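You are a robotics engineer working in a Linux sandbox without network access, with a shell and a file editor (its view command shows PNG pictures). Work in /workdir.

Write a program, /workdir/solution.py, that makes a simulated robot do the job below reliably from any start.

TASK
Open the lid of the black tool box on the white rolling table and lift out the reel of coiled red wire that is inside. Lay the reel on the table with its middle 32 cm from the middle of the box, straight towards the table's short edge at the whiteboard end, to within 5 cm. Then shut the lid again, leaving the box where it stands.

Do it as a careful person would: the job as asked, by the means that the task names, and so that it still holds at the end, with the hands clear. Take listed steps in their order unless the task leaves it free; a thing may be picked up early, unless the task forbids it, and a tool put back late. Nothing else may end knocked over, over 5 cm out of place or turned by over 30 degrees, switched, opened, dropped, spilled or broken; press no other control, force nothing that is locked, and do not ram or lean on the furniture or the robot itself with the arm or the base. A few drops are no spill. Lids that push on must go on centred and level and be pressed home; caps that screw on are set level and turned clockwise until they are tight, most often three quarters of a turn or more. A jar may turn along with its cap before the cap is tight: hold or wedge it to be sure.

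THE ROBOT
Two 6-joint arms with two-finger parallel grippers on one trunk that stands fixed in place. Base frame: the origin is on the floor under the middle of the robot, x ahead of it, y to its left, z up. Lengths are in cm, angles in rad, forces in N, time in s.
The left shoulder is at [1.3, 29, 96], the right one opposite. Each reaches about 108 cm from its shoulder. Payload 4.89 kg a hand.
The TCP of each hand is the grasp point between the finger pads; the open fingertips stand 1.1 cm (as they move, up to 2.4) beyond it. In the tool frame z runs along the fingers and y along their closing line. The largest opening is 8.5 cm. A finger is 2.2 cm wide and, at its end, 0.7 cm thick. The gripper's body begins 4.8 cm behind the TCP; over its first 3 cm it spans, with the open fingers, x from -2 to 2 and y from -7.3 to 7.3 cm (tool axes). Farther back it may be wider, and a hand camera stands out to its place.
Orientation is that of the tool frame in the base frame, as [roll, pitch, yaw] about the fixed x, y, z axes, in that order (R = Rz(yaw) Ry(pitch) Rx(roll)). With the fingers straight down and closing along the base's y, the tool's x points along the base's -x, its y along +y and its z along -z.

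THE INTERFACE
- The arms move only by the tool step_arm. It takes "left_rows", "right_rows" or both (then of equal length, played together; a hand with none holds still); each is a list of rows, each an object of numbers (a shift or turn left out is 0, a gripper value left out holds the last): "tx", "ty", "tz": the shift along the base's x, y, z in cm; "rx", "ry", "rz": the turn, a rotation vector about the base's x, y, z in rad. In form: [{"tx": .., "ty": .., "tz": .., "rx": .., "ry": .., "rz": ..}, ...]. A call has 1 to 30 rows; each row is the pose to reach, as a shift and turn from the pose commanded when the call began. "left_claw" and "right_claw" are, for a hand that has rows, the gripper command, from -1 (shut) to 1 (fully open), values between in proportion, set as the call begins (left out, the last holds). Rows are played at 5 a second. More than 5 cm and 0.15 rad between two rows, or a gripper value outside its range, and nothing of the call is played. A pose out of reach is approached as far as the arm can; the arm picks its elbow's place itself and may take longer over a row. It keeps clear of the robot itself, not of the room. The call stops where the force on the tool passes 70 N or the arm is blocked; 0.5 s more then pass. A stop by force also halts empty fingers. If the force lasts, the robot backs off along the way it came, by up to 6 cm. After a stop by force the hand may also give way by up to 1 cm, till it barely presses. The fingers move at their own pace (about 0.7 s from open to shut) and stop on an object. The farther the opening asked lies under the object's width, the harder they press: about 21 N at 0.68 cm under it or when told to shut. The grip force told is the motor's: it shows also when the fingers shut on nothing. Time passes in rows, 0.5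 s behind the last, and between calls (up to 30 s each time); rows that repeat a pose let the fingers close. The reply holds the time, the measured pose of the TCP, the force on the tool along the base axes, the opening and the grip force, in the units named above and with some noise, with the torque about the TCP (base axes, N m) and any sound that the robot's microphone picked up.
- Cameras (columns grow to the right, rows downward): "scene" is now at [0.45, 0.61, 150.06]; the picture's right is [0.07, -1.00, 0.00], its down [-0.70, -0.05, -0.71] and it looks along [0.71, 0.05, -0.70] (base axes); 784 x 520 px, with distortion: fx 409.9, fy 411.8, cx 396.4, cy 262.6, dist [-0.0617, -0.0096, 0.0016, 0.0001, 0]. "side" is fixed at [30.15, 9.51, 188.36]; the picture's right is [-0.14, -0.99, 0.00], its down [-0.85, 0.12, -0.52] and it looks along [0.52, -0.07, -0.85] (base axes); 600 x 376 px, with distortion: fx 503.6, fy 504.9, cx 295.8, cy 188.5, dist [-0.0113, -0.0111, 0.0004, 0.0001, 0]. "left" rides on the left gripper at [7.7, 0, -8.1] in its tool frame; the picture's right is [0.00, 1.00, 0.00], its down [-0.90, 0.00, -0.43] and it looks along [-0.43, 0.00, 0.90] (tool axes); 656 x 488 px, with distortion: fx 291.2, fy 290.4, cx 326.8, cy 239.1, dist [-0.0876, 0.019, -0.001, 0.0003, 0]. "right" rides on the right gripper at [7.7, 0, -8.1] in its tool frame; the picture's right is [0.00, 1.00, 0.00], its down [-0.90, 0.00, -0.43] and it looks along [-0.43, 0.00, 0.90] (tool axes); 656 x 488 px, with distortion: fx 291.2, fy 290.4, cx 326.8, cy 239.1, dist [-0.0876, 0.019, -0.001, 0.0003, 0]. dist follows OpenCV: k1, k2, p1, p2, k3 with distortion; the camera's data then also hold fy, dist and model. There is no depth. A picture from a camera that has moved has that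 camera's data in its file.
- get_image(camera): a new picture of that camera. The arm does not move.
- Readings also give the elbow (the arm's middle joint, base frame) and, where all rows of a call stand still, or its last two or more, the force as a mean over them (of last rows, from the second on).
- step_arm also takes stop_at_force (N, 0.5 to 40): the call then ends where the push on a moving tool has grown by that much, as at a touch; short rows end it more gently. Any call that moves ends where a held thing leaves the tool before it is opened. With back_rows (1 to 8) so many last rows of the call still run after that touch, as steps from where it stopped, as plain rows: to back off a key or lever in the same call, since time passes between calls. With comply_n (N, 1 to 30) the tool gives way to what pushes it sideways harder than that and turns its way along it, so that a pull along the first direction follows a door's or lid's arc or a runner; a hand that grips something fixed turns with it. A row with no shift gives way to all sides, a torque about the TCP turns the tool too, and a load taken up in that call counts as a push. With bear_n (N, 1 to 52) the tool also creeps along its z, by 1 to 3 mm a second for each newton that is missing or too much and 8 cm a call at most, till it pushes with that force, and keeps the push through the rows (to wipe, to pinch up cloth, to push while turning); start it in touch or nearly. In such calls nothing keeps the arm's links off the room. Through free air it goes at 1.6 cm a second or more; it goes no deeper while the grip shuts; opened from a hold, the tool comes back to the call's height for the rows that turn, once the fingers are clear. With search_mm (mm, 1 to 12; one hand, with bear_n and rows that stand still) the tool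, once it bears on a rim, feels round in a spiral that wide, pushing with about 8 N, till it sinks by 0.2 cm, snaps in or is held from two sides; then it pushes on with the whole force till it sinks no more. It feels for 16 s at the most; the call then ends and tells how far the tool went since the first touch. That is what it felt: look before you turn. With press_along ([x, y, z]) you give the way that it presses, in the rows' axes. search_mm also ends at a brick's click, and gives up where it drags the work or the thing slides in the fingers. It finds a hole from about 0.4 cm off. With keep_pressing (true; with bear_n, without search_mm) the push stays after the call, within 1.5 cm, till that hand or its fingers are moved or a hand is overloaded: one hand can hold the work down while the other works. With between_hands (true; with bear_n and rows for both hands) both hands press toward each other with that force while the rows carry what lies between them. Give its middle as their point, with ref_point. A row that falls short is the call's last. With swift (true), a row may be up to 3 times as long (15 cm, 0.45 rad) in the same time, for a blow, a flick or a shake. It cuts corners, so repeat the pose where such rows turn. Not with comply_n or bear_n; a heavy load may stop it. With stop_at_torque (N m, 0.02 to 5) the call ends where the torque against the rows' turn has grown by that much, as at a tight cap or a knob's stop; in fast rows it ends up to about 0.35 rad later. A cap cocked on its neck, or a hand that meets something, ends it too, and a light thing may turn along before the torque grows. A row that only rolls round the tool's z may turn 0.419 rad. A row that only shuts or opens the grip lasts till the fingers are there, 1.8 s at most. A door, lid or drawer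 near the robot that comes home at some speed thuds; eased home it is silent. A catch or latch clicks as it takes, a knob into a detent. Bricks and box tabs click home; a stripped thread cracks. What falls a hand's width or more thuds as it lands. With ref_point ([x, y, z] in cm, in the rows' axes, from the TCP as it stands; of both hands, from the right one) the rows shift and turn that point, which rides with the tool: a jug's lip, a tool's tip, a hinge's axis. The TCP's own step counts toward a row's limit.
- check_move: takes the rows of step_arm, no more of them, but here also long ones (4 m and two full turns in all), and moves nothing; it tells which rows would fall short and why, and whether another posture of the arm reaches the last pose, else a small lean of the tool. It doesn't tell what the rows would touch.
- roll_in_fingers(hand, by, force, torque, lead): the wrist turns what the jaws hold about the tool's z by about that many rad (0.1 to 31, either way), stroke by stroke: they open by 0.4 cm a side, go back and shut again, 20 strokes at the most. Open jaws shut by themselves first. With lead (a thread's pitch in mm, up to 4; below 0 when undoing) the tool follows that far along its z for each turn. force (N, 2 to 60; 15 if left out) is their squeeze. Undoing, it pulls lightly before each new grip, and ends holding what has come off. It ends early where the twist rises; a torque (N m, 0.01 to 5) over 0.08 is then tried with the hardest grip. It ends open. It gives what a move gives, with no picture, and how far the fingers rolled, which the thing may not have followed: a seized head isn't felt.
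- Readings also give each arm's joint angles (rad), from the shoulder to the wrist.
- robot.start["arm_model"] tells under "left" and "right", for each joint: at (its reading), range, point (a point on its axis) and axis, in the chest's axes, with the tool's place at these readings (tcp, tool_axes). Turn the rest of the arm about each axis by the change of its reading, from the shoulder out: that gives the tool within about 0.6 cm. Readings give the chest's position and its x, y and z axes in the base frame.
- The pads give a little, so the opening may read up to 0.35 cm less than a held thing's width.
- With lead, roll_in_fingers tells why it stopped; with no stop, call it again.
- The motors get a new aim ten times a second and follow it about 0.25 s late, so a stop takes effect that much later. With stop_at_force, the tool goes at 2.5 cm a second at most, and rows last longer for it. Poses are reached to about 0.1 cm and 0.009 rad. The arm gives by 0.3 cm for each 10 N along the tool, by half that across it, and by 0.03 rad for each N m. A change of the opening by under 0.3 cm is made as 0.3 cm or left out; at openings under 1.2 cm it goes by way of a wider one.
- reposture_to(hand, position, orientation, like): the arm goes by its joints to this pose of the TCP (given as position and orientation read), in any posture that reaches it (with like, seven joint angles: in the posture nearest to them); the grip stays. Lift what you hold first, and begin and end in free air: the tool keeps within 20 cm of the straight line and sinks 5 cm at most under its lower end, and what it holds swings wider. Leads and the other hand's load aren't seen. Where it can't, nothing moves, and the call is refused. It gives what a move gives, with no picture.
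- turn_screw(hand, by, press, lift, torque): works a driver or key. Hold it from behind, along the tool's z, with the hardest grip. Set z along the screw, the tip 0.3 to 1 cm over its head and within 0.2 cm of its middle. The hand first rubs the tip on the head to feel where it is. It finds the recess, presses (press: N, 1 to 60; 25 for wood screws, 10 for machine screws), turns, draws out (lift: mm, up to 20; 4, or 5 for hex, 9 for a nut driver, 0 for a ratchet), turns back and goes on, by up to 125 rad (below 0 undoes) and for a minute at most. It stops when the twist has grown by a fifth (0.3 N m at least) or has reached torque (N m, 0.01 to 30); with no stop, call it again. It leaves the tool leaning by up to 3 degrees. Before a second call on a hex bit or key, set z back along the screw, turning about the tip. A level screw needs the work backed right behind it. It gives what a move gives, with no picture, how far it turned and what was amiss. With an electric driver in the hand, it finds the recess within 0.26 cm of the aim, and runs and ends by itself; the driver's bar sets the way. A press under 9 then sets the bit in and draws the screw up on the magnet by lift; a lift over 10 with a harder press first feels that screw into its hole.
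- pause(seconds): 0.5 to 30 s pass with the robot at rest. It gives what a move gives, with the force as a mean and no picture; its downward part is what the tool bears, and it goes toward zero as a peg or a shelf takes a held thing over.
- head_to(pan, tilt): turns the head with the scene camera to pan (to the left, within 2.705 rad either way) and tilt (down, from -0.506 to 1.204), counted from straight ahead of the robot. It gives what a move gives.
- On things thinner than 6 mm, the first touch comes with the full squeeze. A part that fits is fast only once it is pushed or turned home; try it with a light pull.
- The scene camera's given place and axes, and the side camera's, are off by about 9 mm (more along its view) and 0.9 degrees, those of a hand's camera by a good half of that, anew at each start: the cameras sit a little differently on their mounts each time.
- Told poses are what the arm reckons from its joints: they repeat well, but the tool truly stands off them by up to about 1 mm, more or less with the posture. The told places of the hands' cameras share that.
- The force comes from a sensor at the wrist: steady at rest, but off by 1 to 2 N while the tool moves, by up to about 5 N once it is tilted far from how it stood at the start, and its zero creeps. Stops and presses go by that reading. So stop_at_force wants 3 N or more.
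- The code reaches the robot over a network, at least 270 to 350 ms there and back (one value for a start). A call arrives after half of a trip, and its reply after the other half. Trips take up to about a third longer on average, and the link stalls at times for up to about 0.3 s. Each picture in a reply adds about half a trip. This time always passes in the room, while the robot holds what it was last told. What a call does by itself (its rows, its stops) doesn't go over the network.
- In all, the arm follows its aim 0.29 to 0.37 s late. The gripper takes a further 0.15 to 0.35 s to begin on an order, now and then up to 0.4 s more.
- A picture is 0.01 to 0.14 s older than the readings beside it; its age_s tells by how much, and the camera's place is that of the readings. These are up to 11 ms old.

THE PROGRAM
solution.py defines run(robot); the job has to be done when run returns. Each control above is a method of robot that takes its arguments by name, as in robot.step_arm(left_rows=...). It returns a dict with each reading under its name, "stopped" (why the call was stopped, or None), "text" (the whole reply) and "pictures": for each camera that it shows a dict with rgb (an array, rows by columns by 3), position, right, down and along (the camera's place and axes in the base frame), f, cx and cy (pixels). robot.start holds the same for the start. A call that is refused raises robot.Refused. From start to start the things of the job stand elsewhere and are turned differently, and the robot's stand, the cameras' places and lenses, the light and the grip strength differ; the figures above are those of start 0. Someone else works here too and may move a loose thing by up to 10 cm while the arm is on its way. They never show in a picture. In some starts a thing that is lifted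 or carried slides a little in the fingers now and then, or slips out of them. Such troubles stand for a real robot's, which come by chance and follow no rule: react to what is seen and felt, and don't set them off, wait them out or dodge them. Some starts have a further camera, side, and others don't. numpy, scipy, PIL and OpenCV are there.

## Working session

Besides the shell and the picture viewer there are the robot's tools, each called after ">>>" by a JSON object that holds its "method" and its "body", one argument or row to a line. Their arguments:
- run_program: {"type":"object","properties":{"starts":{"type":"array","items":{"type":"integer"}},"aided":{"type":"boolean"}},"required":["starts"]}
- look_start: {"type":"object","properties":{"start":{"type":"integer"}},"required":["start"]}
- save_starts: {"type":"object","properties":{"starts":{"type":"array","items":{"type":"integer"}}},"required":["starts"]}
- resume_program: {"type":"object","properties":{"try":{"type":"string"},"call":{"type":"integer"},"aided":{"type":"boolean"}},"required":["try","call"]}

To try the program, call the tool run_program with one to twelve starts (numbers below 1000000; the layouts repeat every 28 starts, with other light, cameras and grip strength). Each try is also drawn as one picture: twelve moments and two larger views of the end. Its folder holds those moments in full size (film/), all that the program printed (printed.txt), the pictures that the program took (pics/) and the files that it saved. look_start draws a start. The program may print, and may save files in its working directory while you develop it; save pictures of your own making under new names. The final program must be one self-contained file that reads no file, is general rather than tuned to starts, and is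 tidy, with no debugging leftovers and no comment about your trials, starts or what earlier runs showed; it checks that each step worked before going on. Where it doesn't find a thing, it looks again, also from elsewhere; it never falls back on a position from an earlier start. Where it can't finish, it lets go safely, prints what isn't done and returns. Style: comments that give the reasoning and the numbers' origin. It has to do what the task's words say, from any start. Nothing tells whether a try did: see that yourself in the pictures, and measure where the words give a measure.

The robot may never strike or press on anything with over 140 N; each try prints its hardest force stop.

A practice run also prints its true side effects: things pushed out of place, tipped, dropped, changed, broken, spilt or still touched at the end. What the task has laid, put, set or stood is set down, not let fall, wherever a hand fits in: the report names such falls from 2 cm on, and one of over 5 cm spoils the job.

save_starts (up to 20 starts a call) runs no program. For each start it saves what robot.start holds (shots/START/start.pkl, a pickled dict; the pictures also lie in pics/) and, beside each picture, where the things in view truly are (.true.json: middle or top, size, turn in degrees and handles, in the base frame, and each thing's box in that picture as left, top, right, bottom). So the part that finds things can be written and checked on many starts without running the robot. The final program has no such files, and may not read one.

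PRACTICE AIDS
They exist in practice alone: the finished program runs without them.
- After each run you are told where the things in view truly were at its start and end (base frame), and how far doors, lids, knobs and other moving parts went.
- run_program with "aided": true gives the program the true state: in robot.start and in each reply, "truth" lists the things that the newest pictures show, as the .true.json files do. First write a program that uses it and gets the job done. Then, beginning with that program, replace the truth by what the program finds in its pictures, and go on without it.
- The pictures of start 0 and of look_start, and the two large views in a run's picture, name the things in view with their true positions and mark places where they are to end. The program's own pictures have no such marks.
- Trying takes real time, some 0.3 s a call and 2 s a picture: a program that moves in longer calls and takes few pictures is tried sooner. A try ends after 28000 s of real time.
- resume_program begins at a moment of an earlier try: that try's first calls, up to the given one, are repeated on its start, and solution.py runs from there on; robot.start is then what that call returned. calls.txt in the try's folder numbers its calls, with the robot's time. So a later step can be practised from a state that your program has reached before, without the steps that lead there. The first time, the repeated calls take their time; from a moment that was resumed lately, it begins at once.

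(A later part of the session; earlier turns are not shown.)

View /workdir/dev/m0.png

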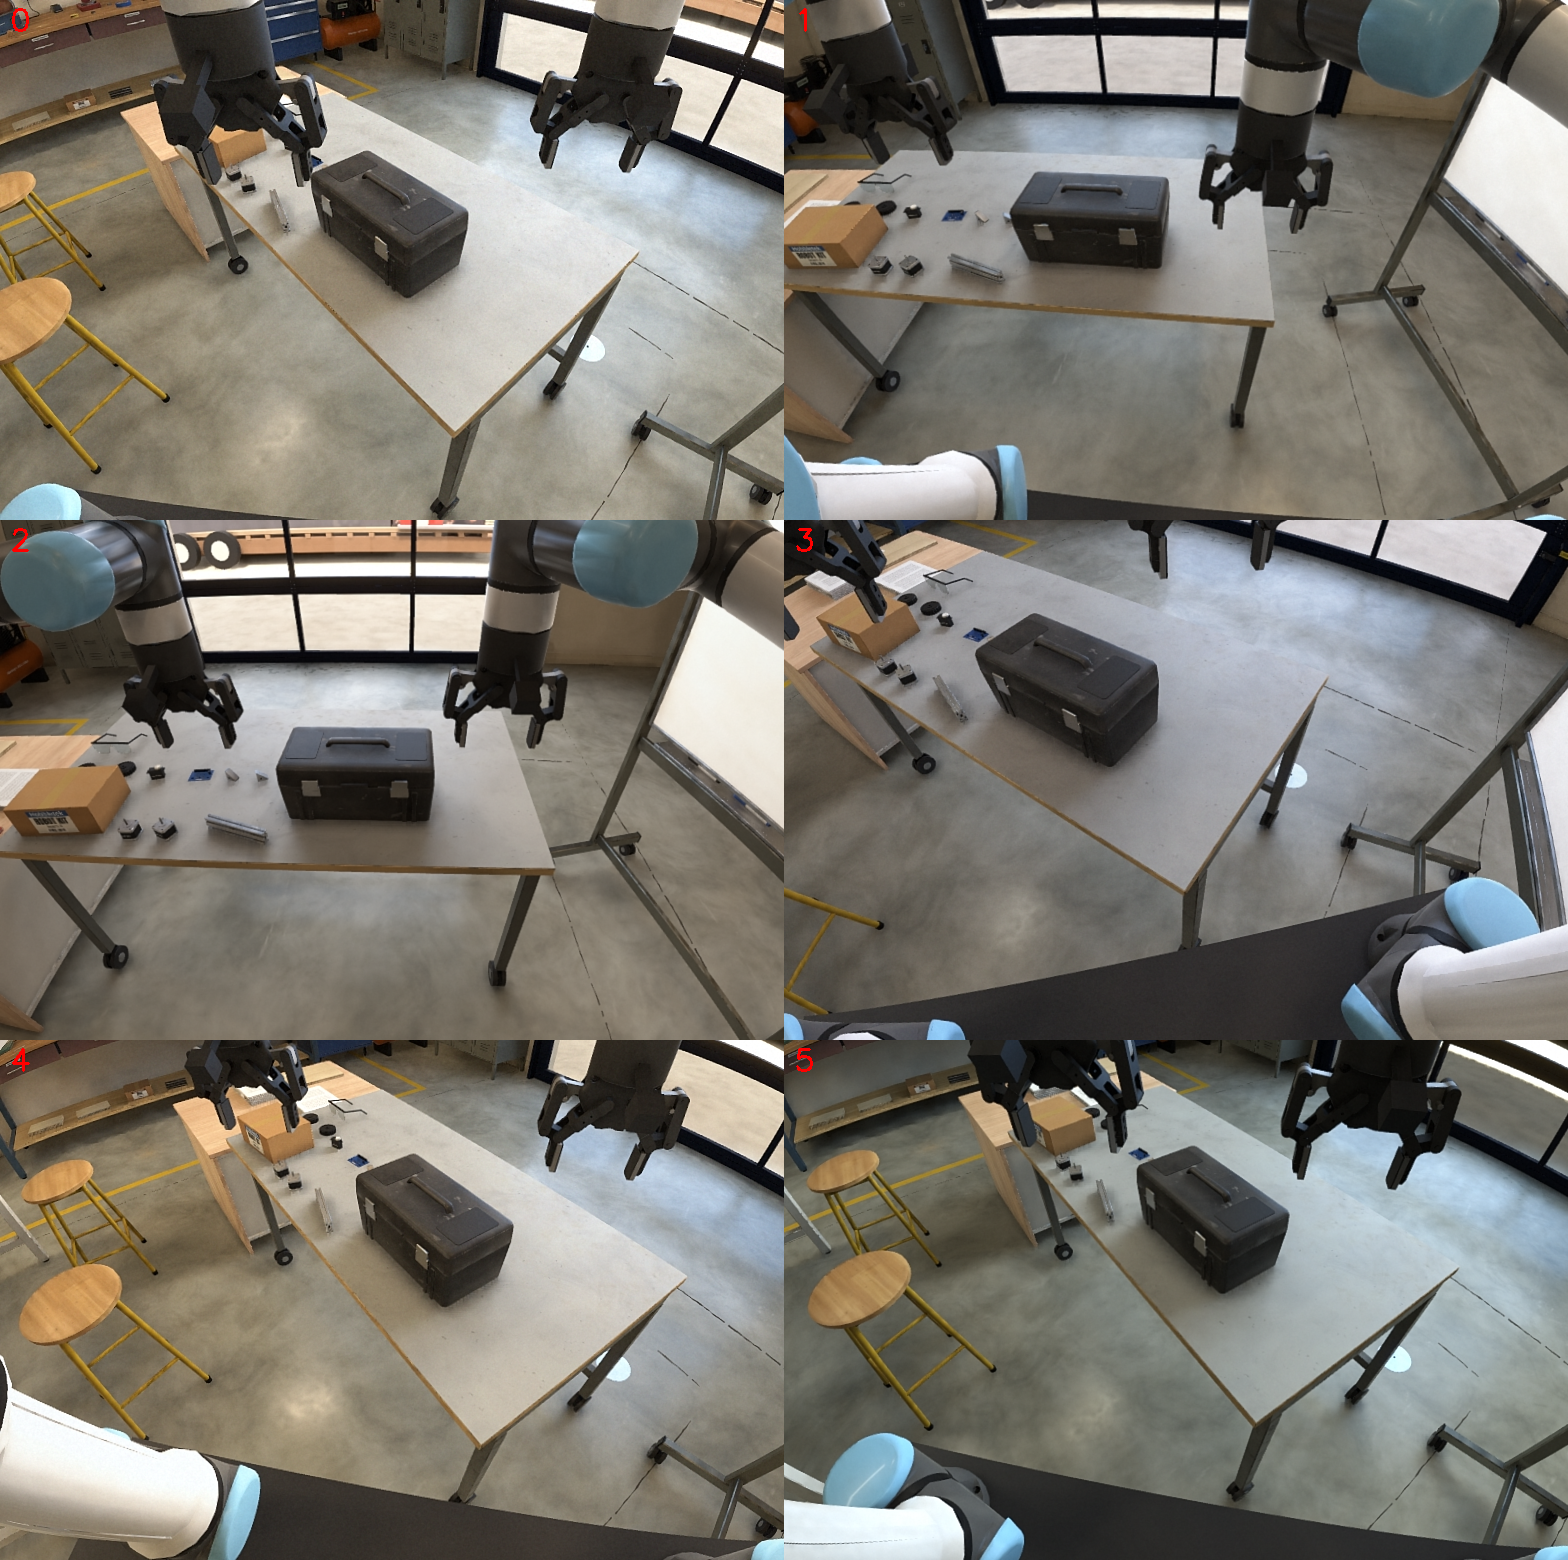

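View /workdir/dev/m6.png

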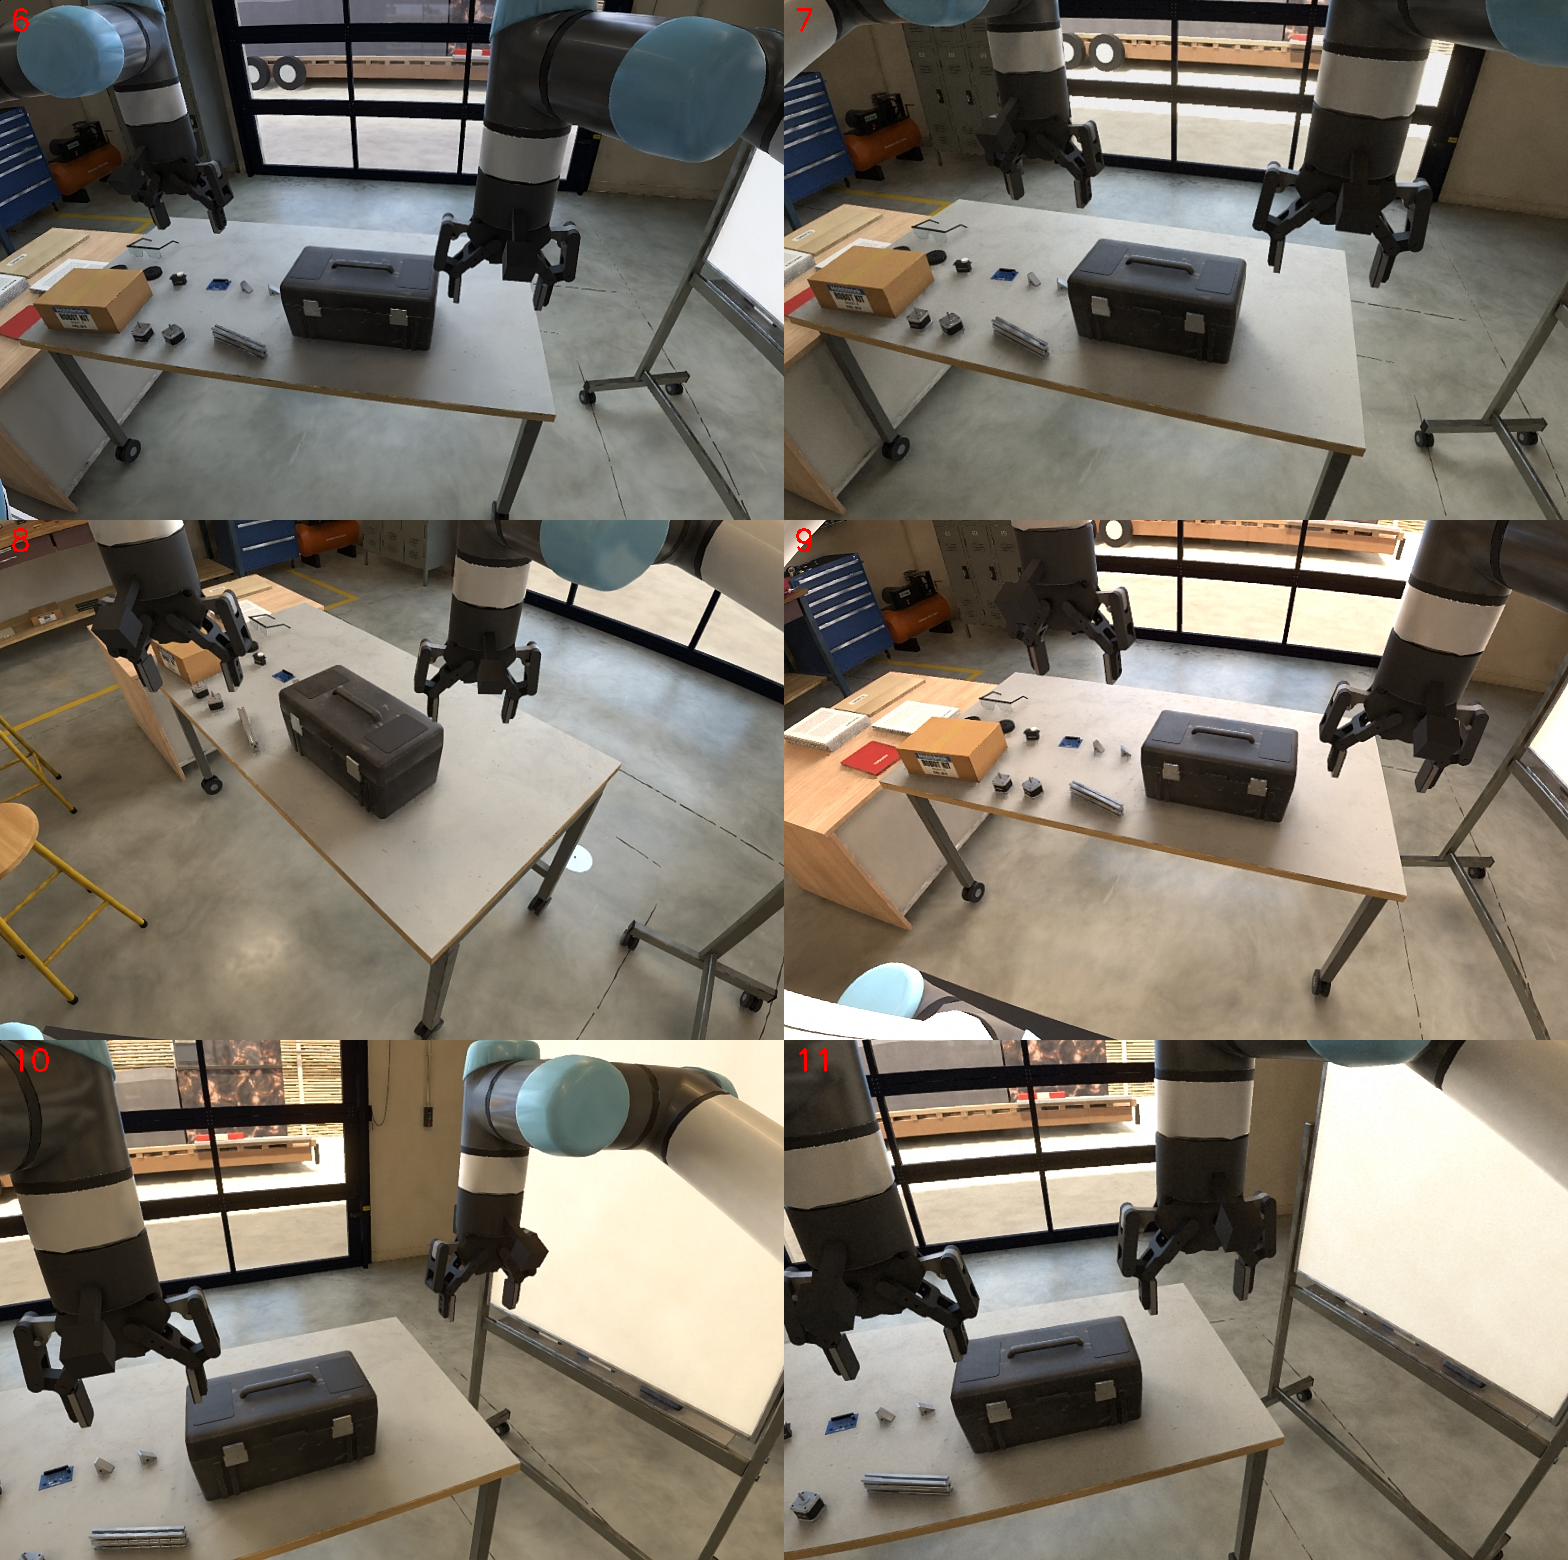

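View /workdir/dev/m12.png

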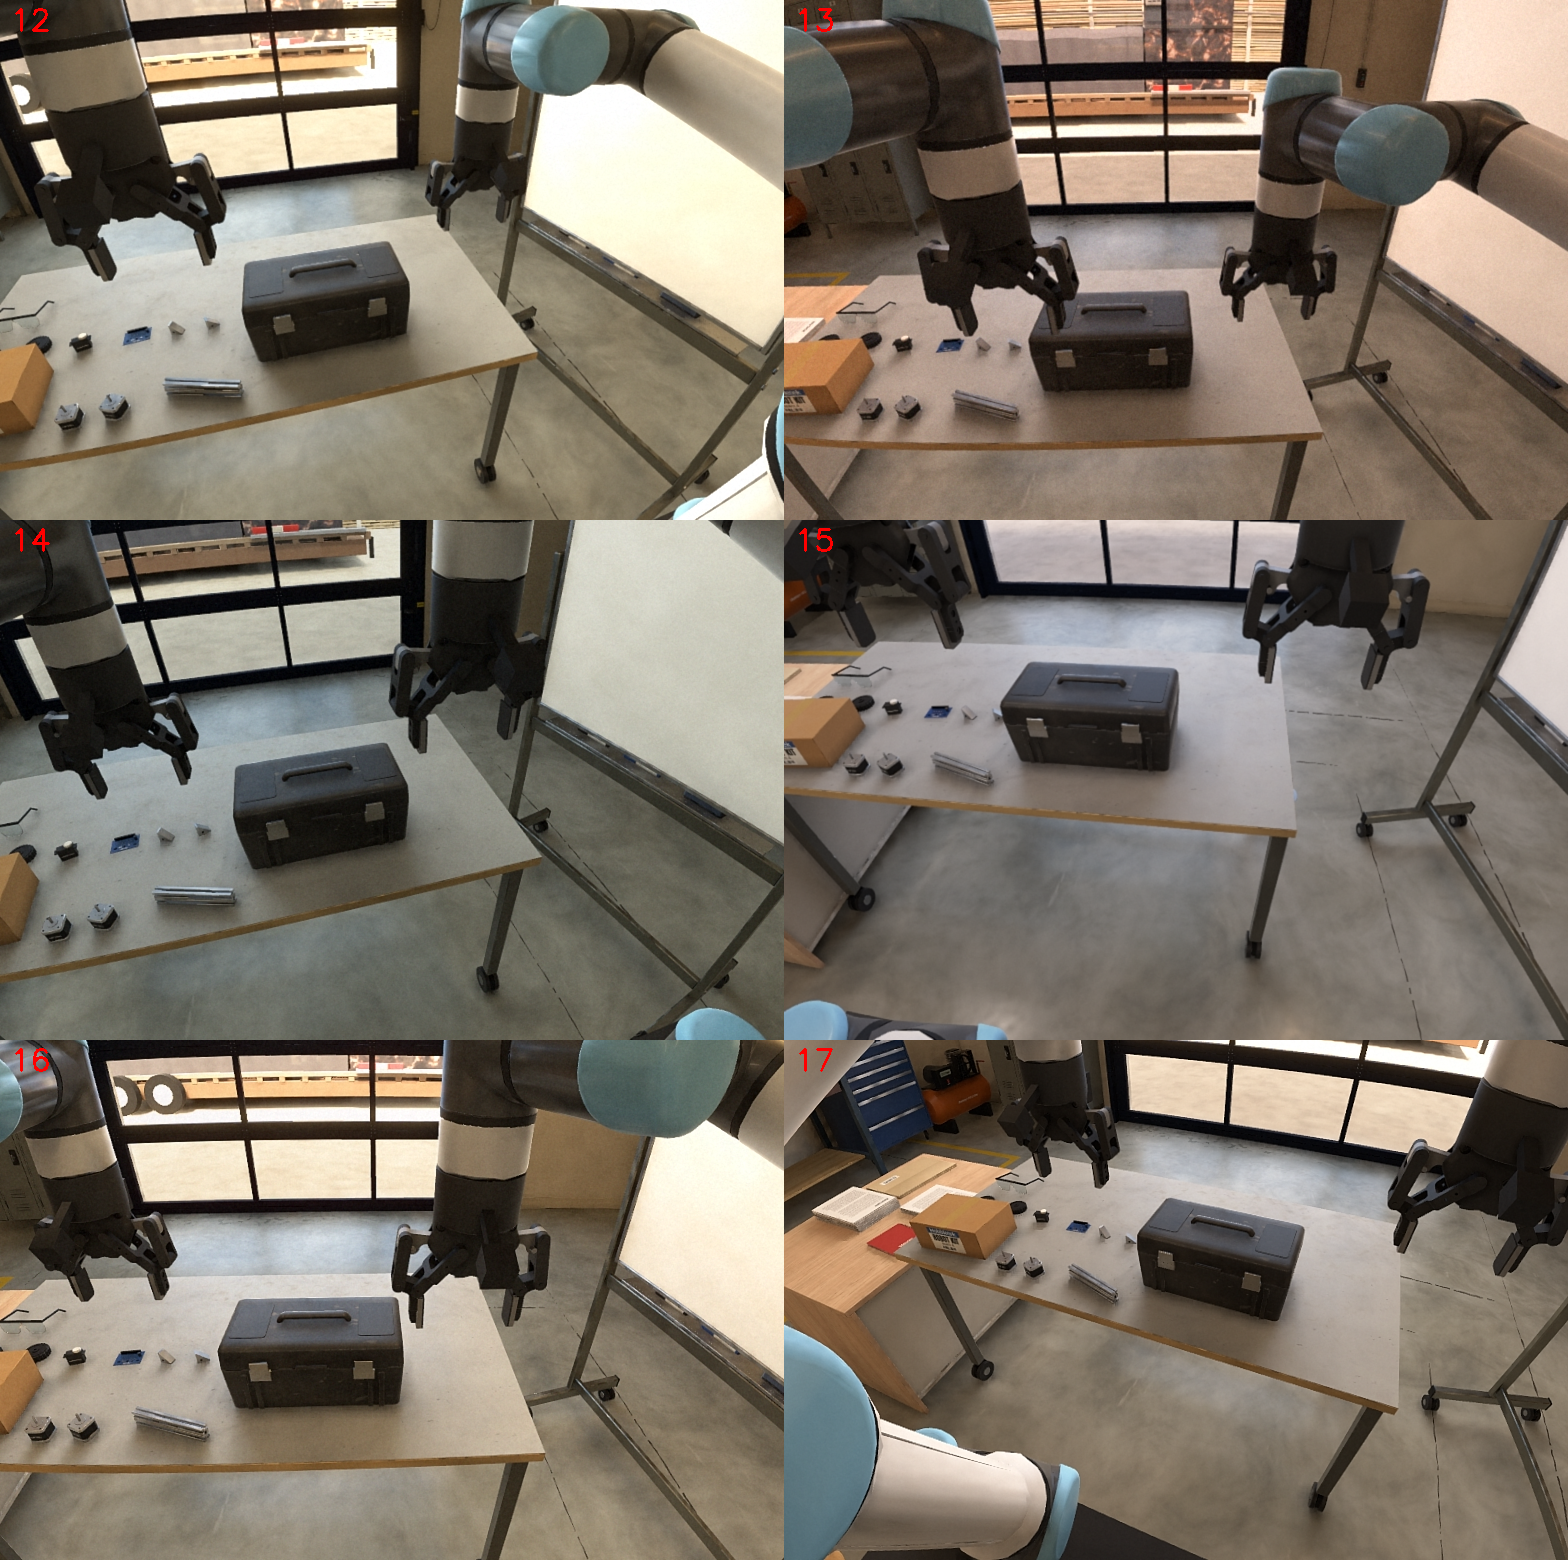

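```bash
cd /workdir; cat > dev/lib.py <<'EOF'
import numpy as np, cv2, pickle
from scipy.spatial.transform import Rotation as Rot
np.set_printoptions(precision=2, suppress=True, linewidth=160)
UP=np.array([0,0,1.])
def unit(v):
    v=np.asarray(v,float); return v/np.linalg.norm(v)
def frame(z,y):
    z=unit(z); y=np.asarray(y,float); y=unit(y-z*(y@z)); return np.column_stack([np.cross(y,z),y,z])
def rot(axis,a): return Rot.from_rotvec(unit(axis)*a).as_matrix()
class Hand:
    def __init__(s,robot,name):
        s.r=robot; s.n=name; st=robot.start
        s.p=np.array(st[name+'_position'],float); s.R=Rot.from_euler('xyz',st[name+'_orientation']).as_matrix(); s.last=st
    def sync(s,rep):
        s.p=np.array(rep[s.n+'_position'],float); s.R=Rot.from_euler('xyz',rep[s.n+'_orientation']).as_matrix()
    def path(s,poses,step=4.0,turn=0.12,claw=None,quiet=False,**kw):
        pts=[];p,R=s.p,s.R
        for q,Q in poses:
            q=np.asarray(q,float); Q=R if Q is None else Q
            w=Rot.from_matrix(Q@R.T).as_rotvec()
            n=max(1,int(np.ceil(max(np.linalg.norm(q-p)/step,np.linalg.norm(w)/turn))))
            for i in range(1,n+1): pts.append((p+(q-p)*i/n,Rot.from_rotvec(w*i/n).as_matrix()@R))
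            p,R=q,Q
        while pts:
            ch,pts=pts[:30],pts[30:]
            rows=[dict(zip(('tx','ty','tz','rx','ry','rz'),map(float,[*(q-s.p),*Rot.from_matrix(Q@s.R.T).as_rotvec()]))) for q,Q in ch]
            a={s.n+'_rows':rows,**kw}
            if claw is not None: a[s.n+'_claw']=claw
            rep=s.r.step_arm(**a); s.last=rep
            s.p,s.R=ch[-1]
            err=np.array(rep[s.n+'_position'])-s.p
            if not quiet: print(s.n,'t',rep['time_s'],'pos',rep[s.n+'_position'],'err',err,'F',rep[s.n+'_force'],'T',rep[s.n+'_ft_torque'],'w',rep[s.n+'_grip_width'],rep[s.n+'_gripper_force'],'stop',rep['stopped'],list(rep.get('pictures',{}).keys()))
            if rep['stopped']:
                s.sync(rep); break
        return rep
    def go(s,p,R=None,**kw): return s.path([(p,R)],**kw)
    def grip(s,c,n=4): return s.path([(s.p,s.R)]*n,claw=c)
def truth(rep,name):
    for t in rep['truth']:
        if name in t['name']: return t
def boxframe(robot):
    t=truth(robot.start,'lid'); c=np.array(t['centre']); a=unit(t['axis']); b=np.cross(a,UP)
    c[2]=0
    return c,b,a   # centre, backwards, leftwards
EOF
cat > dev/e1.py <<'EOF'
def run(robot):
    print(robot.start['truth'])
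    c,b,a=boxframe(robot)
    L=Hand(robot,'left')
    def look(cam,tgt,y):
        # put the camera at cam, looking at tgt
        d=unit(tgt-cam); y=unit(y-d*(y@d))
        z=rot(y,np.arcsin(0.43))@d
        R=frame(z,y)
        r=L.go(cam-R@np.array([7.7,0,-8.1]),R)
        print(r['text'])
        r=robot.get_image(camera='left')
        print(r.keys())
    look(c+UP*125-b*20,c+UP*90,a)
    look(c+UP*100-b*35,c+UP*87-b*10,a)
    look(c+UP*86-b*28,c+UP*87-b*10,a)
    look(c+UP*86-b*28+a*15,c+UP*87-b*10+a*3,a)
EOF
cat dev/lib.py dev/e1.py > solution.py
```

```text
(no output)
```

>>> {"method": "run_program", "body": {
  "starts": [2],
  "aided": true
}}

```text
start 2: the program ran to its end; ended at 11 s after 8 calls; force stops 0; side effects: none; picture: runs/003_start2/film.png
truly, at the start (base frame, cm): tool box lid middle [88.5, 13.0, 90.7], turned to -0.0 degrees (shut 0.0, open 105.0); rolling table top top [102.1, 39.0, 74.0], turned -90.0 degrees
truly, at the end (base frame, cm): tool box lid middle [88.5, 13.0, 90.7], turned to -0.0 degrees (shut 0.0, open 105.0); rolling table top top [102.1, 39.0, 74.0], turned -90.0 degrees; tool box middle [88.6, 13.0, 80.1], turned -90.0 degrees; aluminium profile middle [72.8, 44.4, 77.0], turned -107.0 degrees; aluminium profile middle [72.8, 44.5, 75.0], turned -107.0 degrees; corner bracket middle [96.4, 44.5, 75.6], turned -65.0 degrees; stepper motor middle [72.0, 63.6, 77.1], turned -111.0 degrees; rolling table middle [102.1, 39.0, 39.5], turned -90.0 degrees; corner bracket middle [96.2, 53.9, 75.6], turned -108.0 degrees
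truly, parts that move: tool box lid turns from 0 (shut) to 105 (open) degrees: -0 at the start, -0 to -0 on the way, -0 at the end
[-3.138, -0.002, 3.142]
right_force: [-0.7, 0.1, 0.4]
right_ft_torque: [0.0, -0.11, 0.02]
right_grip_width: 8.53
right_gripper_force: 0.0
right_joint angles: [0.377, -0.003, 0.0, 1.375, 1.368, 1.573, 0.377]
right_elbow: [5.6, -41.41, 138.51]
left joints allow a turn about the tool's z of: [3.316, -2.793]
chest position: [-0.01, -0.0, 96.0]
chest axes: [[1.0, 0.0001, 0.0], [-0.0001, 1.0, 0.0], [0.0, 0.0, 1.0]]
head pan, tilt: [0.035, 0.672]
dict_keys(['stopped', 'text', 'taken', 'truth', 'pictures'])
left t 8.1 pos [70.93, 13.04, 90.05] err [ 0.01  0.04 -0.  ] F [3.0, 3.6, -0.2] T [-0.21, 0.06, -0.43] w 8.53 0.0 stop None []
time_s: 8.1
left_position: [70.93, 13.04, 90.05]
left_orientation: [-3.135, 1.178, -3.138]
left_force: [3.0, 3.6, -0.2]
left_ft_torque: [-0.21, 0.06, -0.43]
left_grip_width: 8.53
left_gripper_force: 0.0
left_joint angles: [0.333, 0.784, 0.0, 1.948, 3.89, 1.873, 0.133]
left_elbow: [34.1, 31.49, 126.1]
right_position: [45.88, -11.83, 122.03]
right_orientation: [-3.138, -0.002, 3.142]
right_force: [-0.6, -0.1, 0.4]
right_ft_torque: [0.0, -0.09, 0.01]
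right_grip_width: 8.53
right_gripper_force: 0.1
right_joint angles: [0.379, -0.005, 0.0, 1.375, 1.37, 1.573, 0.379]
right_elbow: [5.6, -41.41, 138.51]
left joints allow a turn about the tool's z of: [3.142, -2.793]
chest position: [0.01, -0.0, 96.0]
chest axes: [[1.0, 0.0, -0.0001], [0.0, 1.0, 0.0], [0.0001, 0.0, 1.0]]
head pan, tilt: [0.035, 0.672]
dict_keys(['stopped', 'text', 'taken', 'truth', 'pictures'])
left t 10.6 pos [69.12, 22.09, 89.95] err [-0.02 -0.02 -0.  ] F [3.2, 3.3, -0.2] T [-0.21, 0.07, -0.53] w 8.53 0.1 stop None []
time_s: 10.6
left_position: [69.12, 22.09, 89.95]
left_orientation: [3.058, 1.169, 2.478]
left_force: [3.2, 3.3, -0.2]
left_ft_torque: [-0.21, 0.07, -0.53]
left_grip_width: 8.53
left_gripper_force: 0.1
left_joint angles: [-0.127, 0.705, 0.0, 2.161, 3.932, 0.935, -0.353]
left_elbow: [33.39, 44.79, 128.38]
right_position: [45.88, -11.77, 122.03]
right_orientation: [-3.14, -0.002, 3.142]
right_force: [-0.7, 0.6, 0.7]
right_ft_torque: [-0.07, -0.11, 0.01]
right_grip_width: 8.53
right_gripper_force: 0.0
right_joint angles: [0.379, -0.003, 0.0, 1.375, 1.37, 1.573, 0.379]
right_elbow: [5.6, -41.41, 138.51]
left joints allow a turn about the tool's z of: [2.618, -3.316]
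chest position: [0.0, 0.01, 96.0]
chest axes: [[1.0, 0.0001, 0.0], [-0.0001, 1.0, -0.0001], [0.0, 0.0001, 1.0]]
head pan, tilt: [0.035, 0.672]
dict_keys(['stopped', 'text', 'taken', 'truth', 'pictures'])
```

```bash
cd /workdir; ls runs/003_start2 runs/003_start2/pics runs/003_start2/film; cat runs/003_start2/calls.txt | cut -c1-200; cat > dev/mont.py <<'EOF'
import sys,cv2,numpy as np
out,cols,w=sys.argv[1],int(sys.argv[2]),int(sys.argv[3])
ims=[]
for f in sys.argv[4:]:
    im=cv2.imread(f); h=int(w*0.72); s=min(w/im.shape[1],h/im.shape[0]); im=cv2.resize(im,None,fx=s,fy=s,interpolation=cv2.INTER_AREA if s<1 else cv2.INTER_CUBIC)
    c=np.zeros((h,w,3),np.uint8); c[:im.shape[0],:im.shape[1]]=im[:h,:w]
    cv2.putText(c,'/'.join(f.split('/')[-3::2]),(5,15),0,0.5,(0,255,255),1); ims.append(c)
while len(ims)%cols: ims.append(np.zeros_like(ims[0]))
cv2.imwrite(out,np.vstack([np.hstack(ims[i:i+cols]) for i in range(0,len(ims),cols)]))
EOF
python3 dev/mont.py dev/v.png 2 680 $(ls runs/003_start2/pics/*left.png | tail -4)
```

```text
runs/003_start2:
calls.txt
film
film.png
pics
printed.txt
solution.py

runs/003_start2/film:
00_0s.png
01_0s.png
02_6s.png
03_6s.png
04_6s.png
05_6s.png
06_11s.png
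07_11s.png
08_11s.png
09_11s.png
10_11s.png
11_11s.png

runs/003_start2/pics:
000_left.json
000_left.png
000_right.json
000_right.png
000_scene.json
000_scene.png
000_side.json
000_side.png
002_left.json
002_left.png
005_left.json
005_left.png
007_left.json
007_left.png
010_left.json
010_left.png
1 2.7 s step_arm
2 3.1 s get_image
3 5.5 s step_arm
4 5.9 s get_image
5 8.1 s step_arm
6 8.4 s get_image
7 10.6 s step_arm
8 10.9 s get_image
```

View /workdir/dev/v.png

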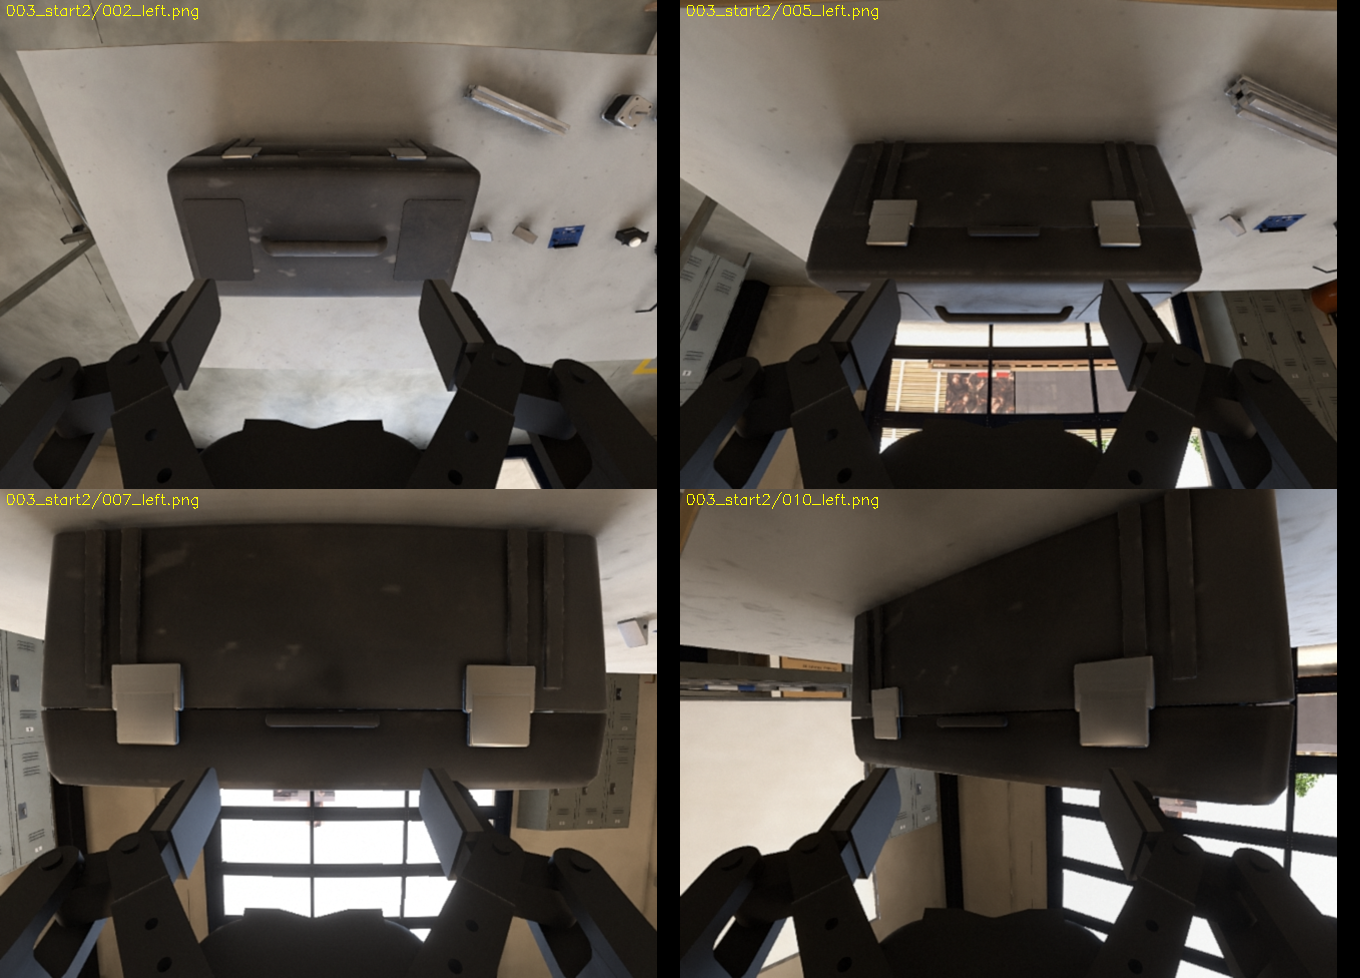

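```bash
cd /workdir; cat > dev/cam.py <<'EOF'
import json,cv2,numpy as np
np.set_printoptions(precision=2, suppress=True, linewidth=160)
def load(f):
    p=json.load(open(f.replace('.png','.json'))); p={k:(np.array(v,float) if isinstance(v,list) else v) for k,v in p.items()}
    p['rgb']=cv2.imread(f)[:,:,::-1].copy(); return p
def KR(p):
    return np.array([[p['f'],0,p['cx']],[0,p.get('fy',p['f']),p['cy']],[0,0,1.]]),np.array([p['right'],p['down'],p['along']])
def proj(p,X):
    K,R=KR(p); Y=(np.asarray(X,float).reshape(-1,3)-p['position'])@R.T
    return cv2.projectPoints(Y,np.zeros(3),np.zeros(3),K,p['dist'])[0].reshape(-1,2)
def ray(p,uv):
    K,R=KR(p); n=cv2.undistortPoints(np.asarray(uv,float).reshape(-1,1,2),K,p['dist']).reshape(-1,2)
    d=np.c_[n,np.ones(len(n))]@R; return d/np.linalg.norm(d,axis=1)[:,None]
def tri(*obs):
    A=np.zeros((3,3));b=np.zeros(3)
    for p,uv in obs:
        d=ray(p,uv)[0]; M=np.eye(3)-np.outer(d,d); A+=M;b+=M@p['position']
    X=np.linalg.solve(A,b); return X,[np.round(proj(p,X)[0]-uv,1).tolist() for p,uv in obs]
def onplane(p,uv,n,k):
    d=ray(p,uv); n=np.asarray(n,float); return p['position']+d*((k-p['position']@n)/(d@n))[:,None]
def crop(p,x0,y0,x1,y1,s,gain=1):
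    im=p['rgb'][y0:y1,x0:x1,::-1].astype(float)
    im=(255*np.clip(im*gain/255,0,1)**0.8).astype(np.uint8)
    im=cv2.resize(im,None,fx=s,fy=s,interpolation=cv2.INTER_CUBIC)
    for x in range((x0+19)//20*20,x1,20): cv2.putText(im,str(x),(int((x-x0+.5)*s),10),0,0.35,(0,255,255),1); cv2.line(im,(int((x-x0+.5)*s),0),(int((x-x0+.5)*s),14),(0,255,255))
    for y in range((y0+9)//10*10,y1,10): cv2.putText(im,str(y),(0,int((y-y0+.5)*s)),0,0.35,(0,255,255),1); cv2.line(im,(0,int((y-y0+.5)*s)),(30,int((y-y0+.5)*s)),(0,255,255))
    return im
EOF
python3 -c "
import sys; sys.path.insert(0,'dev')
from cam import *
P=[load(f'runs/003_start2/pics/{n}_left.png') for n in ('002','005','007','010')]
ims=[crop(P[0],200,135,450,185,4,2),crop(P[1],180,195,430,255,4,2),crop(P[2],200,205,450,255,4,2),crop(P[3],170,190,420,260,4,2),crop(P[0],200,225,450,265,4,1.5),crop(P[1],200,290,450,330,4,1)]
cv2.imwrite('dev/v.png',np.vstack(ims))
for p in P: print(p['position'])
"
```

```text
[ 68.49  12.97 124.97]
[ 53.38  13.04 100.06]
[60.4  13.07 85.98]
[60.42 28.06 86.01]
```

View /workdir/dev/v.png

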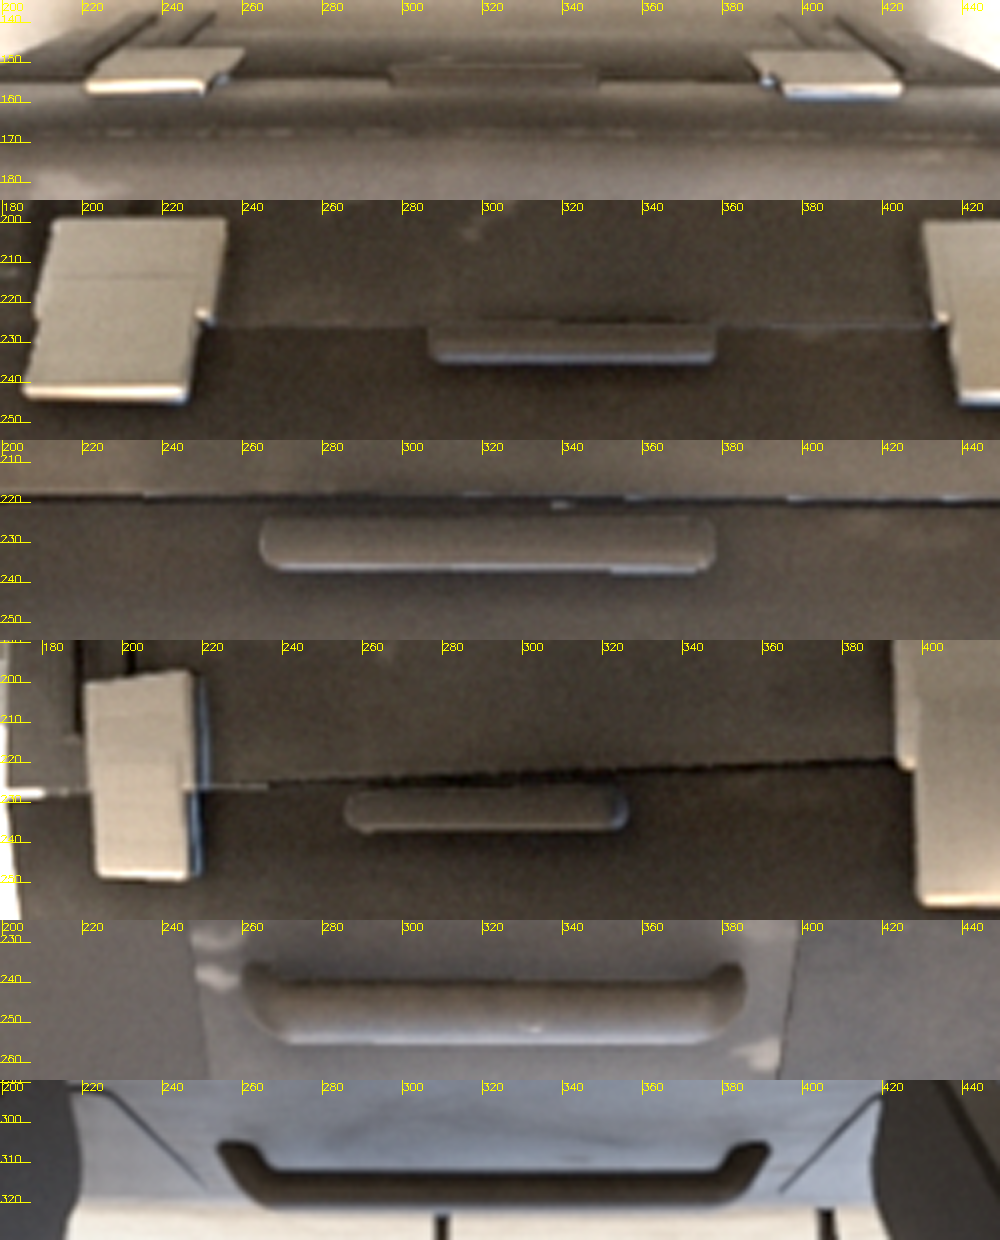

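```bash
cd /workdir; python3 -c "
import sys; sys.path.insert(0,'dev')
from cam import *
P=[load(f'runs/003_start2/pics/{n}_left.png') for n in ('002','005','007','010')]
C=np.array([88.6,13,0])
def t(n,*o):
    X,e=tri(*[(P[i],np.array(uv,float)) for i,uv in o]); print(n,X-C,e)
t('lip -y top front',(0,(297,153.5)),(1,(287,233)),(2,(264.5,236)),(3,(256,236)))
t('lip +y top front',(0,(349,153.5)),(1,(358.5,233.5)),(2,(378,236)),(3,(323,236)))
t('clasp -y bottom outer',(0,(232,147)),(1,(192.5,199)),(2,(111,175)),(3,(190,200)))
t('clasp -y bottom inner',(0,(260.5,146.5)),(1,(236,199)),(2,(180,174)),(3,(217,197)))
t('clasp -y top outer',(0,(221,156)),(1,(185.5,243)),(2,(118,254)),(3,(193.5,249)))
t('clasp -y top inner',(0,(250.5,156)),(1,(226,243)),(2,(178,255)),(3,(216,249)))
t('clasp +y top inner',(0,(395,156.5)),(1,(419,244)),(2,(470,256)),(3,(399,255)))
t('handle',(0,(322.5,247.5)),(1,(324,316.5)))
t('handle foot',(0,(263,238)),(1,(259,305)))
t('handle foot',(0,(382,238)),(1,(387,305.5)))
print(onplane(P[2],[(42,219),(606,223),(55,45),(590,46),(60,295),(595,295)],[1,0,0],88.6-10)-C)
print(onplane(P[0],[(167,176),(481,176),(185,270),(462,270),(320,296),(183,199),(245,199),(253,280),(403,199),(465,200),(394,280)],[0,0,1],92)-C)
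"
```

```text
lip -y top front [-11.06  -3.71  86.73] [[0.2, 0.8], [0.3, -1.3], [-0.5, -0.1], [-0.6, 1.1]]
lip +y top front [-11.01   3.08  86.75] [[0.2, 1.2], [0.4, -1.4], [0.7, 0.4], [-1.9, 0.7]]
clasp -y bottom outer [-11.18 -13.43  82.9 ] [[-0.3, 0.8], [2.8, -0.3], [-4.0, -1.7], [-0.5, 1.3]]
clasp -y bottom inner [-11.09  -9.06  82.93] [[1.5, 1.5], [1.3, 0.0], [-4.6, -1.4], [-1.7, 0.9]]
clasp -y top outer [-11.1  -13.24  87.92] [[1.1, 1.0], [1.0, -0.3], [-4.9, 0.9], [0.1, 0.1]]
clasp -y top inner [-11.05  -9.36  87.9 ] [[1.7, 0.9], [0.7, -0.2], [-5.4, 0.1], [0.1, 0.6]]
clasp +y top inner [-11.     8.76  87.95] [[-0.6, 0.9], [0.8, -0.7], [1.4, 0.3], [-1.4, 0.4]]
handle [-0.24 -0.36 92.37] [[0.4, 0.0], [-0.5, 0.0]]
handle foot [-1.   -8.23 91.21] [[1.1, 0.1], [-1.3, 0.1]]
handle foot [-1.04  7.36 91.28] [[-1.2, 0.1], [1.3, 0.1]]
[[-10.   -19.27  85.65]
 [-10.    18.69  85.88]
 [-10.   -18.07  74.08]
 [-10.    17.28  74.23]
 [-10.   -18.23  90.85]
 [-10.    18.19  90.77]]
[[ -9.96 -18.86  92.  ]
 [ -9.96  18.5   92.  ]
 [  3.75 -19.94  92.  ]
 [  3.79  19.37  92.  ]
 [  8.38  -0.84  92.  ]
 [ -7.   -17.58  92.  ]
 [ -6.93  -9.81  92.  ]
 [  5.44 -10.37  92.  ]
 [ -6.93   9.42  92.  ]
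 [ -6.86  17.23  92.  ]
 [  5.46   9.77  92.  ]]
```

```bash
cd /workdir; cat > dev/e2.py <<'EOF'
def run(robot):
    c,b,a=boxframe(robot)
    L=Hand(robot,'left')
    def P(u,v,z): return c+b*u+a*v+UP*z
    def ori(down): return frame(b*np.cos(np.radians(down))-UP*np.sin(np.radians(down)),a)
    TIP=2.4
    def probe(tip,R,d,dist,label):
        z=R[:,2]
        L.go(tip-z*TIP,R,quiet=True); r0=L.grip(-1,2) if False else L.path([(L.p,L.R)]*2,quiet=True)
        r=L.go(L.p+d*dist,R,step=0.2,stop_at_force=4,quiet=True)
        t=np.array(r['left_position'])+z*TIP-c
        print(label,'tip',np.array([t@b,t@a,t[2]]),'dF',np.array(r['left_force'])-r0['left_force'],r['stopped'])
        L.go(tip-z*TIP,R,quiet=True)
    R=ori(60)
    L.go(P(-10,0,105),R,claw=-1)
    probe(P(-6,0,95),R,-UP,5,'lid top')
    L.go(P(-5,0,103),R)
    probe(P(0,0,97),R,-UP,5,'handle top')
    L.go(P(-5,0,103),R)
    L.go(P(-18,0,100),R)
    R=ori(15)
    L.go(P(-18,0,92),R)
    probe(P(-13,0,90),R,b,4,'lid front')
    probe(P(-13,0,87.6),R,b,4,'lip')
    probe(P(-13,0,84.8),R,b,4,'body')
    probe(P(-13,6,87.6),R,b,4,'beside lip')
    probe(P(-13,11.2,87.6),R,b,4,'clasp')
    probe(P(-13,11.2,84.8),R,b,4,'clasp low')
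    robot.get_image(camera='left')
EOF
cat dev/lib.py dev/e2.py > solution.py
```

```text
(no output)
```

>>> {"method": "run_program", "body": {
  "starts": [20],
  "aided": true
}}

```text
start 20: the program ran to its end; ended at 78 s after 38 calls; force stops 0; side effects: none; picture: runs/004_start20/film.png
truly, at the start (base frame, cm): tool box lid middle [82.2, 18.0, 90.7], turned to -0.0 degrees (shut 0.0, open 105.0); rolling table top top [95.8, 44.0, 74.0], turned -90.0 degrees
truly, at the end (base frame, cm): tool box lid middle [82.7, 17.9, 90.7], turned to -0.0 degrees (shut 0.0, open 105.0); rolling table top top [95.8, 44.0, 74.0], turned -90.0 degrees; tool box middle [82.8, 17.9, 80.1], turned -91.0 degrees; aluminium profile middle [66.5, 49.4, 77.0], turned -107.0 degrees; aluminium profile middle [66.5, 49.5, 75.0], turned -107.0 degrees; corner bracket middle [90.1, 49.5, 75.6], turned -65.0 degrees; rolling table middle [95.8, 44.0, 39.5], turned -90.0 degrees; corner bracket middle [89.9, 58.9, 75.6], turned -108.0 degrees; stepper motor middle [65.7, 68.6, 77.1], turned -111.0 degrees
truly, parts that move: tool box lid turns from 0 (shut) to 105 (open) degrees: -0 at the start, -0 to -0 on the way, -0 at the end
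left t 2.7 pos [72.21, 17.99, 105.02] err [ 0.01 -0.01  0.02] F [1.3, 2.9, -0.1] T [-0.33, 0.19, -0.18] w 0.0 15.5 stop None []
lid top tip [-6.03  0.01 92.46] dF [-0.9  0.7  1. ] stopped in row 16 (left hand): the force on the tool changed by as much as was asked; the commanded pose now lies on the row's line, as far along as the tool got
left t 13.0 pos [77.19, 18.02, 103.03] err [-0.01  0.02  0.03] F [1.7, 3.8, 0.5] T [-0.41, 0.26, -0.27] w 0.0 15.5 stop None []
handle top tip [ 0.    0.05 94.11] dF [ 1.4 -0.6 -0.5] stopped in row 18 (left hand): the force on the tool changed by as much as was asked; the commanded pose now lies on the row's line, as far along as the tool got
left t 23.3 pos [77.18, 17.96, 102.96] err [-0.02 -0.04 -0.04] F [1.9, 3.5, -0.1] T [-0.36, 0.25, -0.25] w 0.0 15.3 stop None []
left t 25.3 pos [64.18, 17.99, 99.98] err [-0.02 -0.01 -0.02] F [1.6, 3.3, 0.0] T [-0.35, 0.23, -0.22] w 0.0 15.3 stop None []
left t 27.8 pos [64.18, 17.93, 91.94] err [-0.02 -0.07 -0.06] F [2.1, 8.3, 1.0] T [-0.15, 0.27, -1.13] w 0.0 15.5 stop None []
lid front tip [-10.04  -0.02  90.  ] dF [-1.3  0.  -0.8] stopped in row 17 (left hand): the force on the tool changed by as much as was asked; the commanded pose now lies on the row's line, as far along as the tool got
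lip tip [-10.81   0.01  87.54] dF [-1.9 -0.7 -1.1] stopped in row 13 (left hand): the force on the tool changed by as much as was asked; the commanded pose now lies on the row's line, as far along as the tool got
body tip [-10.46   0.    84.79] dF [ 0.4 -0.2  0.4] stopped in row 15 (left hand): the force on the tool changed by as much as was asked; the commanded pose now lies on the row's line, as far along as the tool got
beside lip tip [-10.04   5.98  87.7 ] dF [-0.4  0.3 -0.9] stopped in row 17 (left hand): the force on the tool changed by as much as was asked; the commanded pose now lies on the row's line, as far along as the tool got
clasp tip [-9.98 11.2  87.58] dF [0.1 1.  1.1] stopped in row 17 (left hand): the force on the tool changed by as much as was asked; the commanded pose now lies on the row's line, as far along as the tool got
clasp low tip [-10.09  11.22  84.75] dF [ 0.1  0.2 -0.6] stopped in row 17 (left hand): the force on the tool changed by as much as was asked; the commanded pose now lies on the row's line, as far along as the tool got
```

```bash
cd /workdir; cat > dev/e3.py <<'EOF'
def run(robot):
    c,b,a=boxframe(robot)
    L=Hand(robot,'left')
    def P(u,v,z): return c+b*u+a*v+UP*z
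    def ori(down,roll=0): 
        z=b*np.cos(np.radians(down))-UP*np.sin(np.radians(down))
        return rot(z,np.radians(roll))@frame(z,a)
    TIP=2.4
    def st(label,cam='scene'):
        r=robot.get_image(camera=cam); t=truth(r,'lid'); print(label,t and (t['now'],t['centre'],t['pivot'],t['handles']))
        return r
    R=ori(0,90)
    L.go(P(-22,0,100),R,claw=-1)
    L.go(P(-14.5,0,85),R); L.grip(-1,3)
    r=L.go(P(-11,0,85),R,step=0.1,stop_at_force=3); L.sync(r)
    print('touch u',(L.p-c)@b+TIP)
    L.go(L.p-b*0.25); L.grip(-1,3)
    st('0')
    for i in range(10):
        L.path([(L.p+UP*0.4,R)]*3); st('up %d'%i)
    st('hand','left')
EOF
cat dev/lib.py dev/e3.py > solution.py
```

```text
(no output)
```

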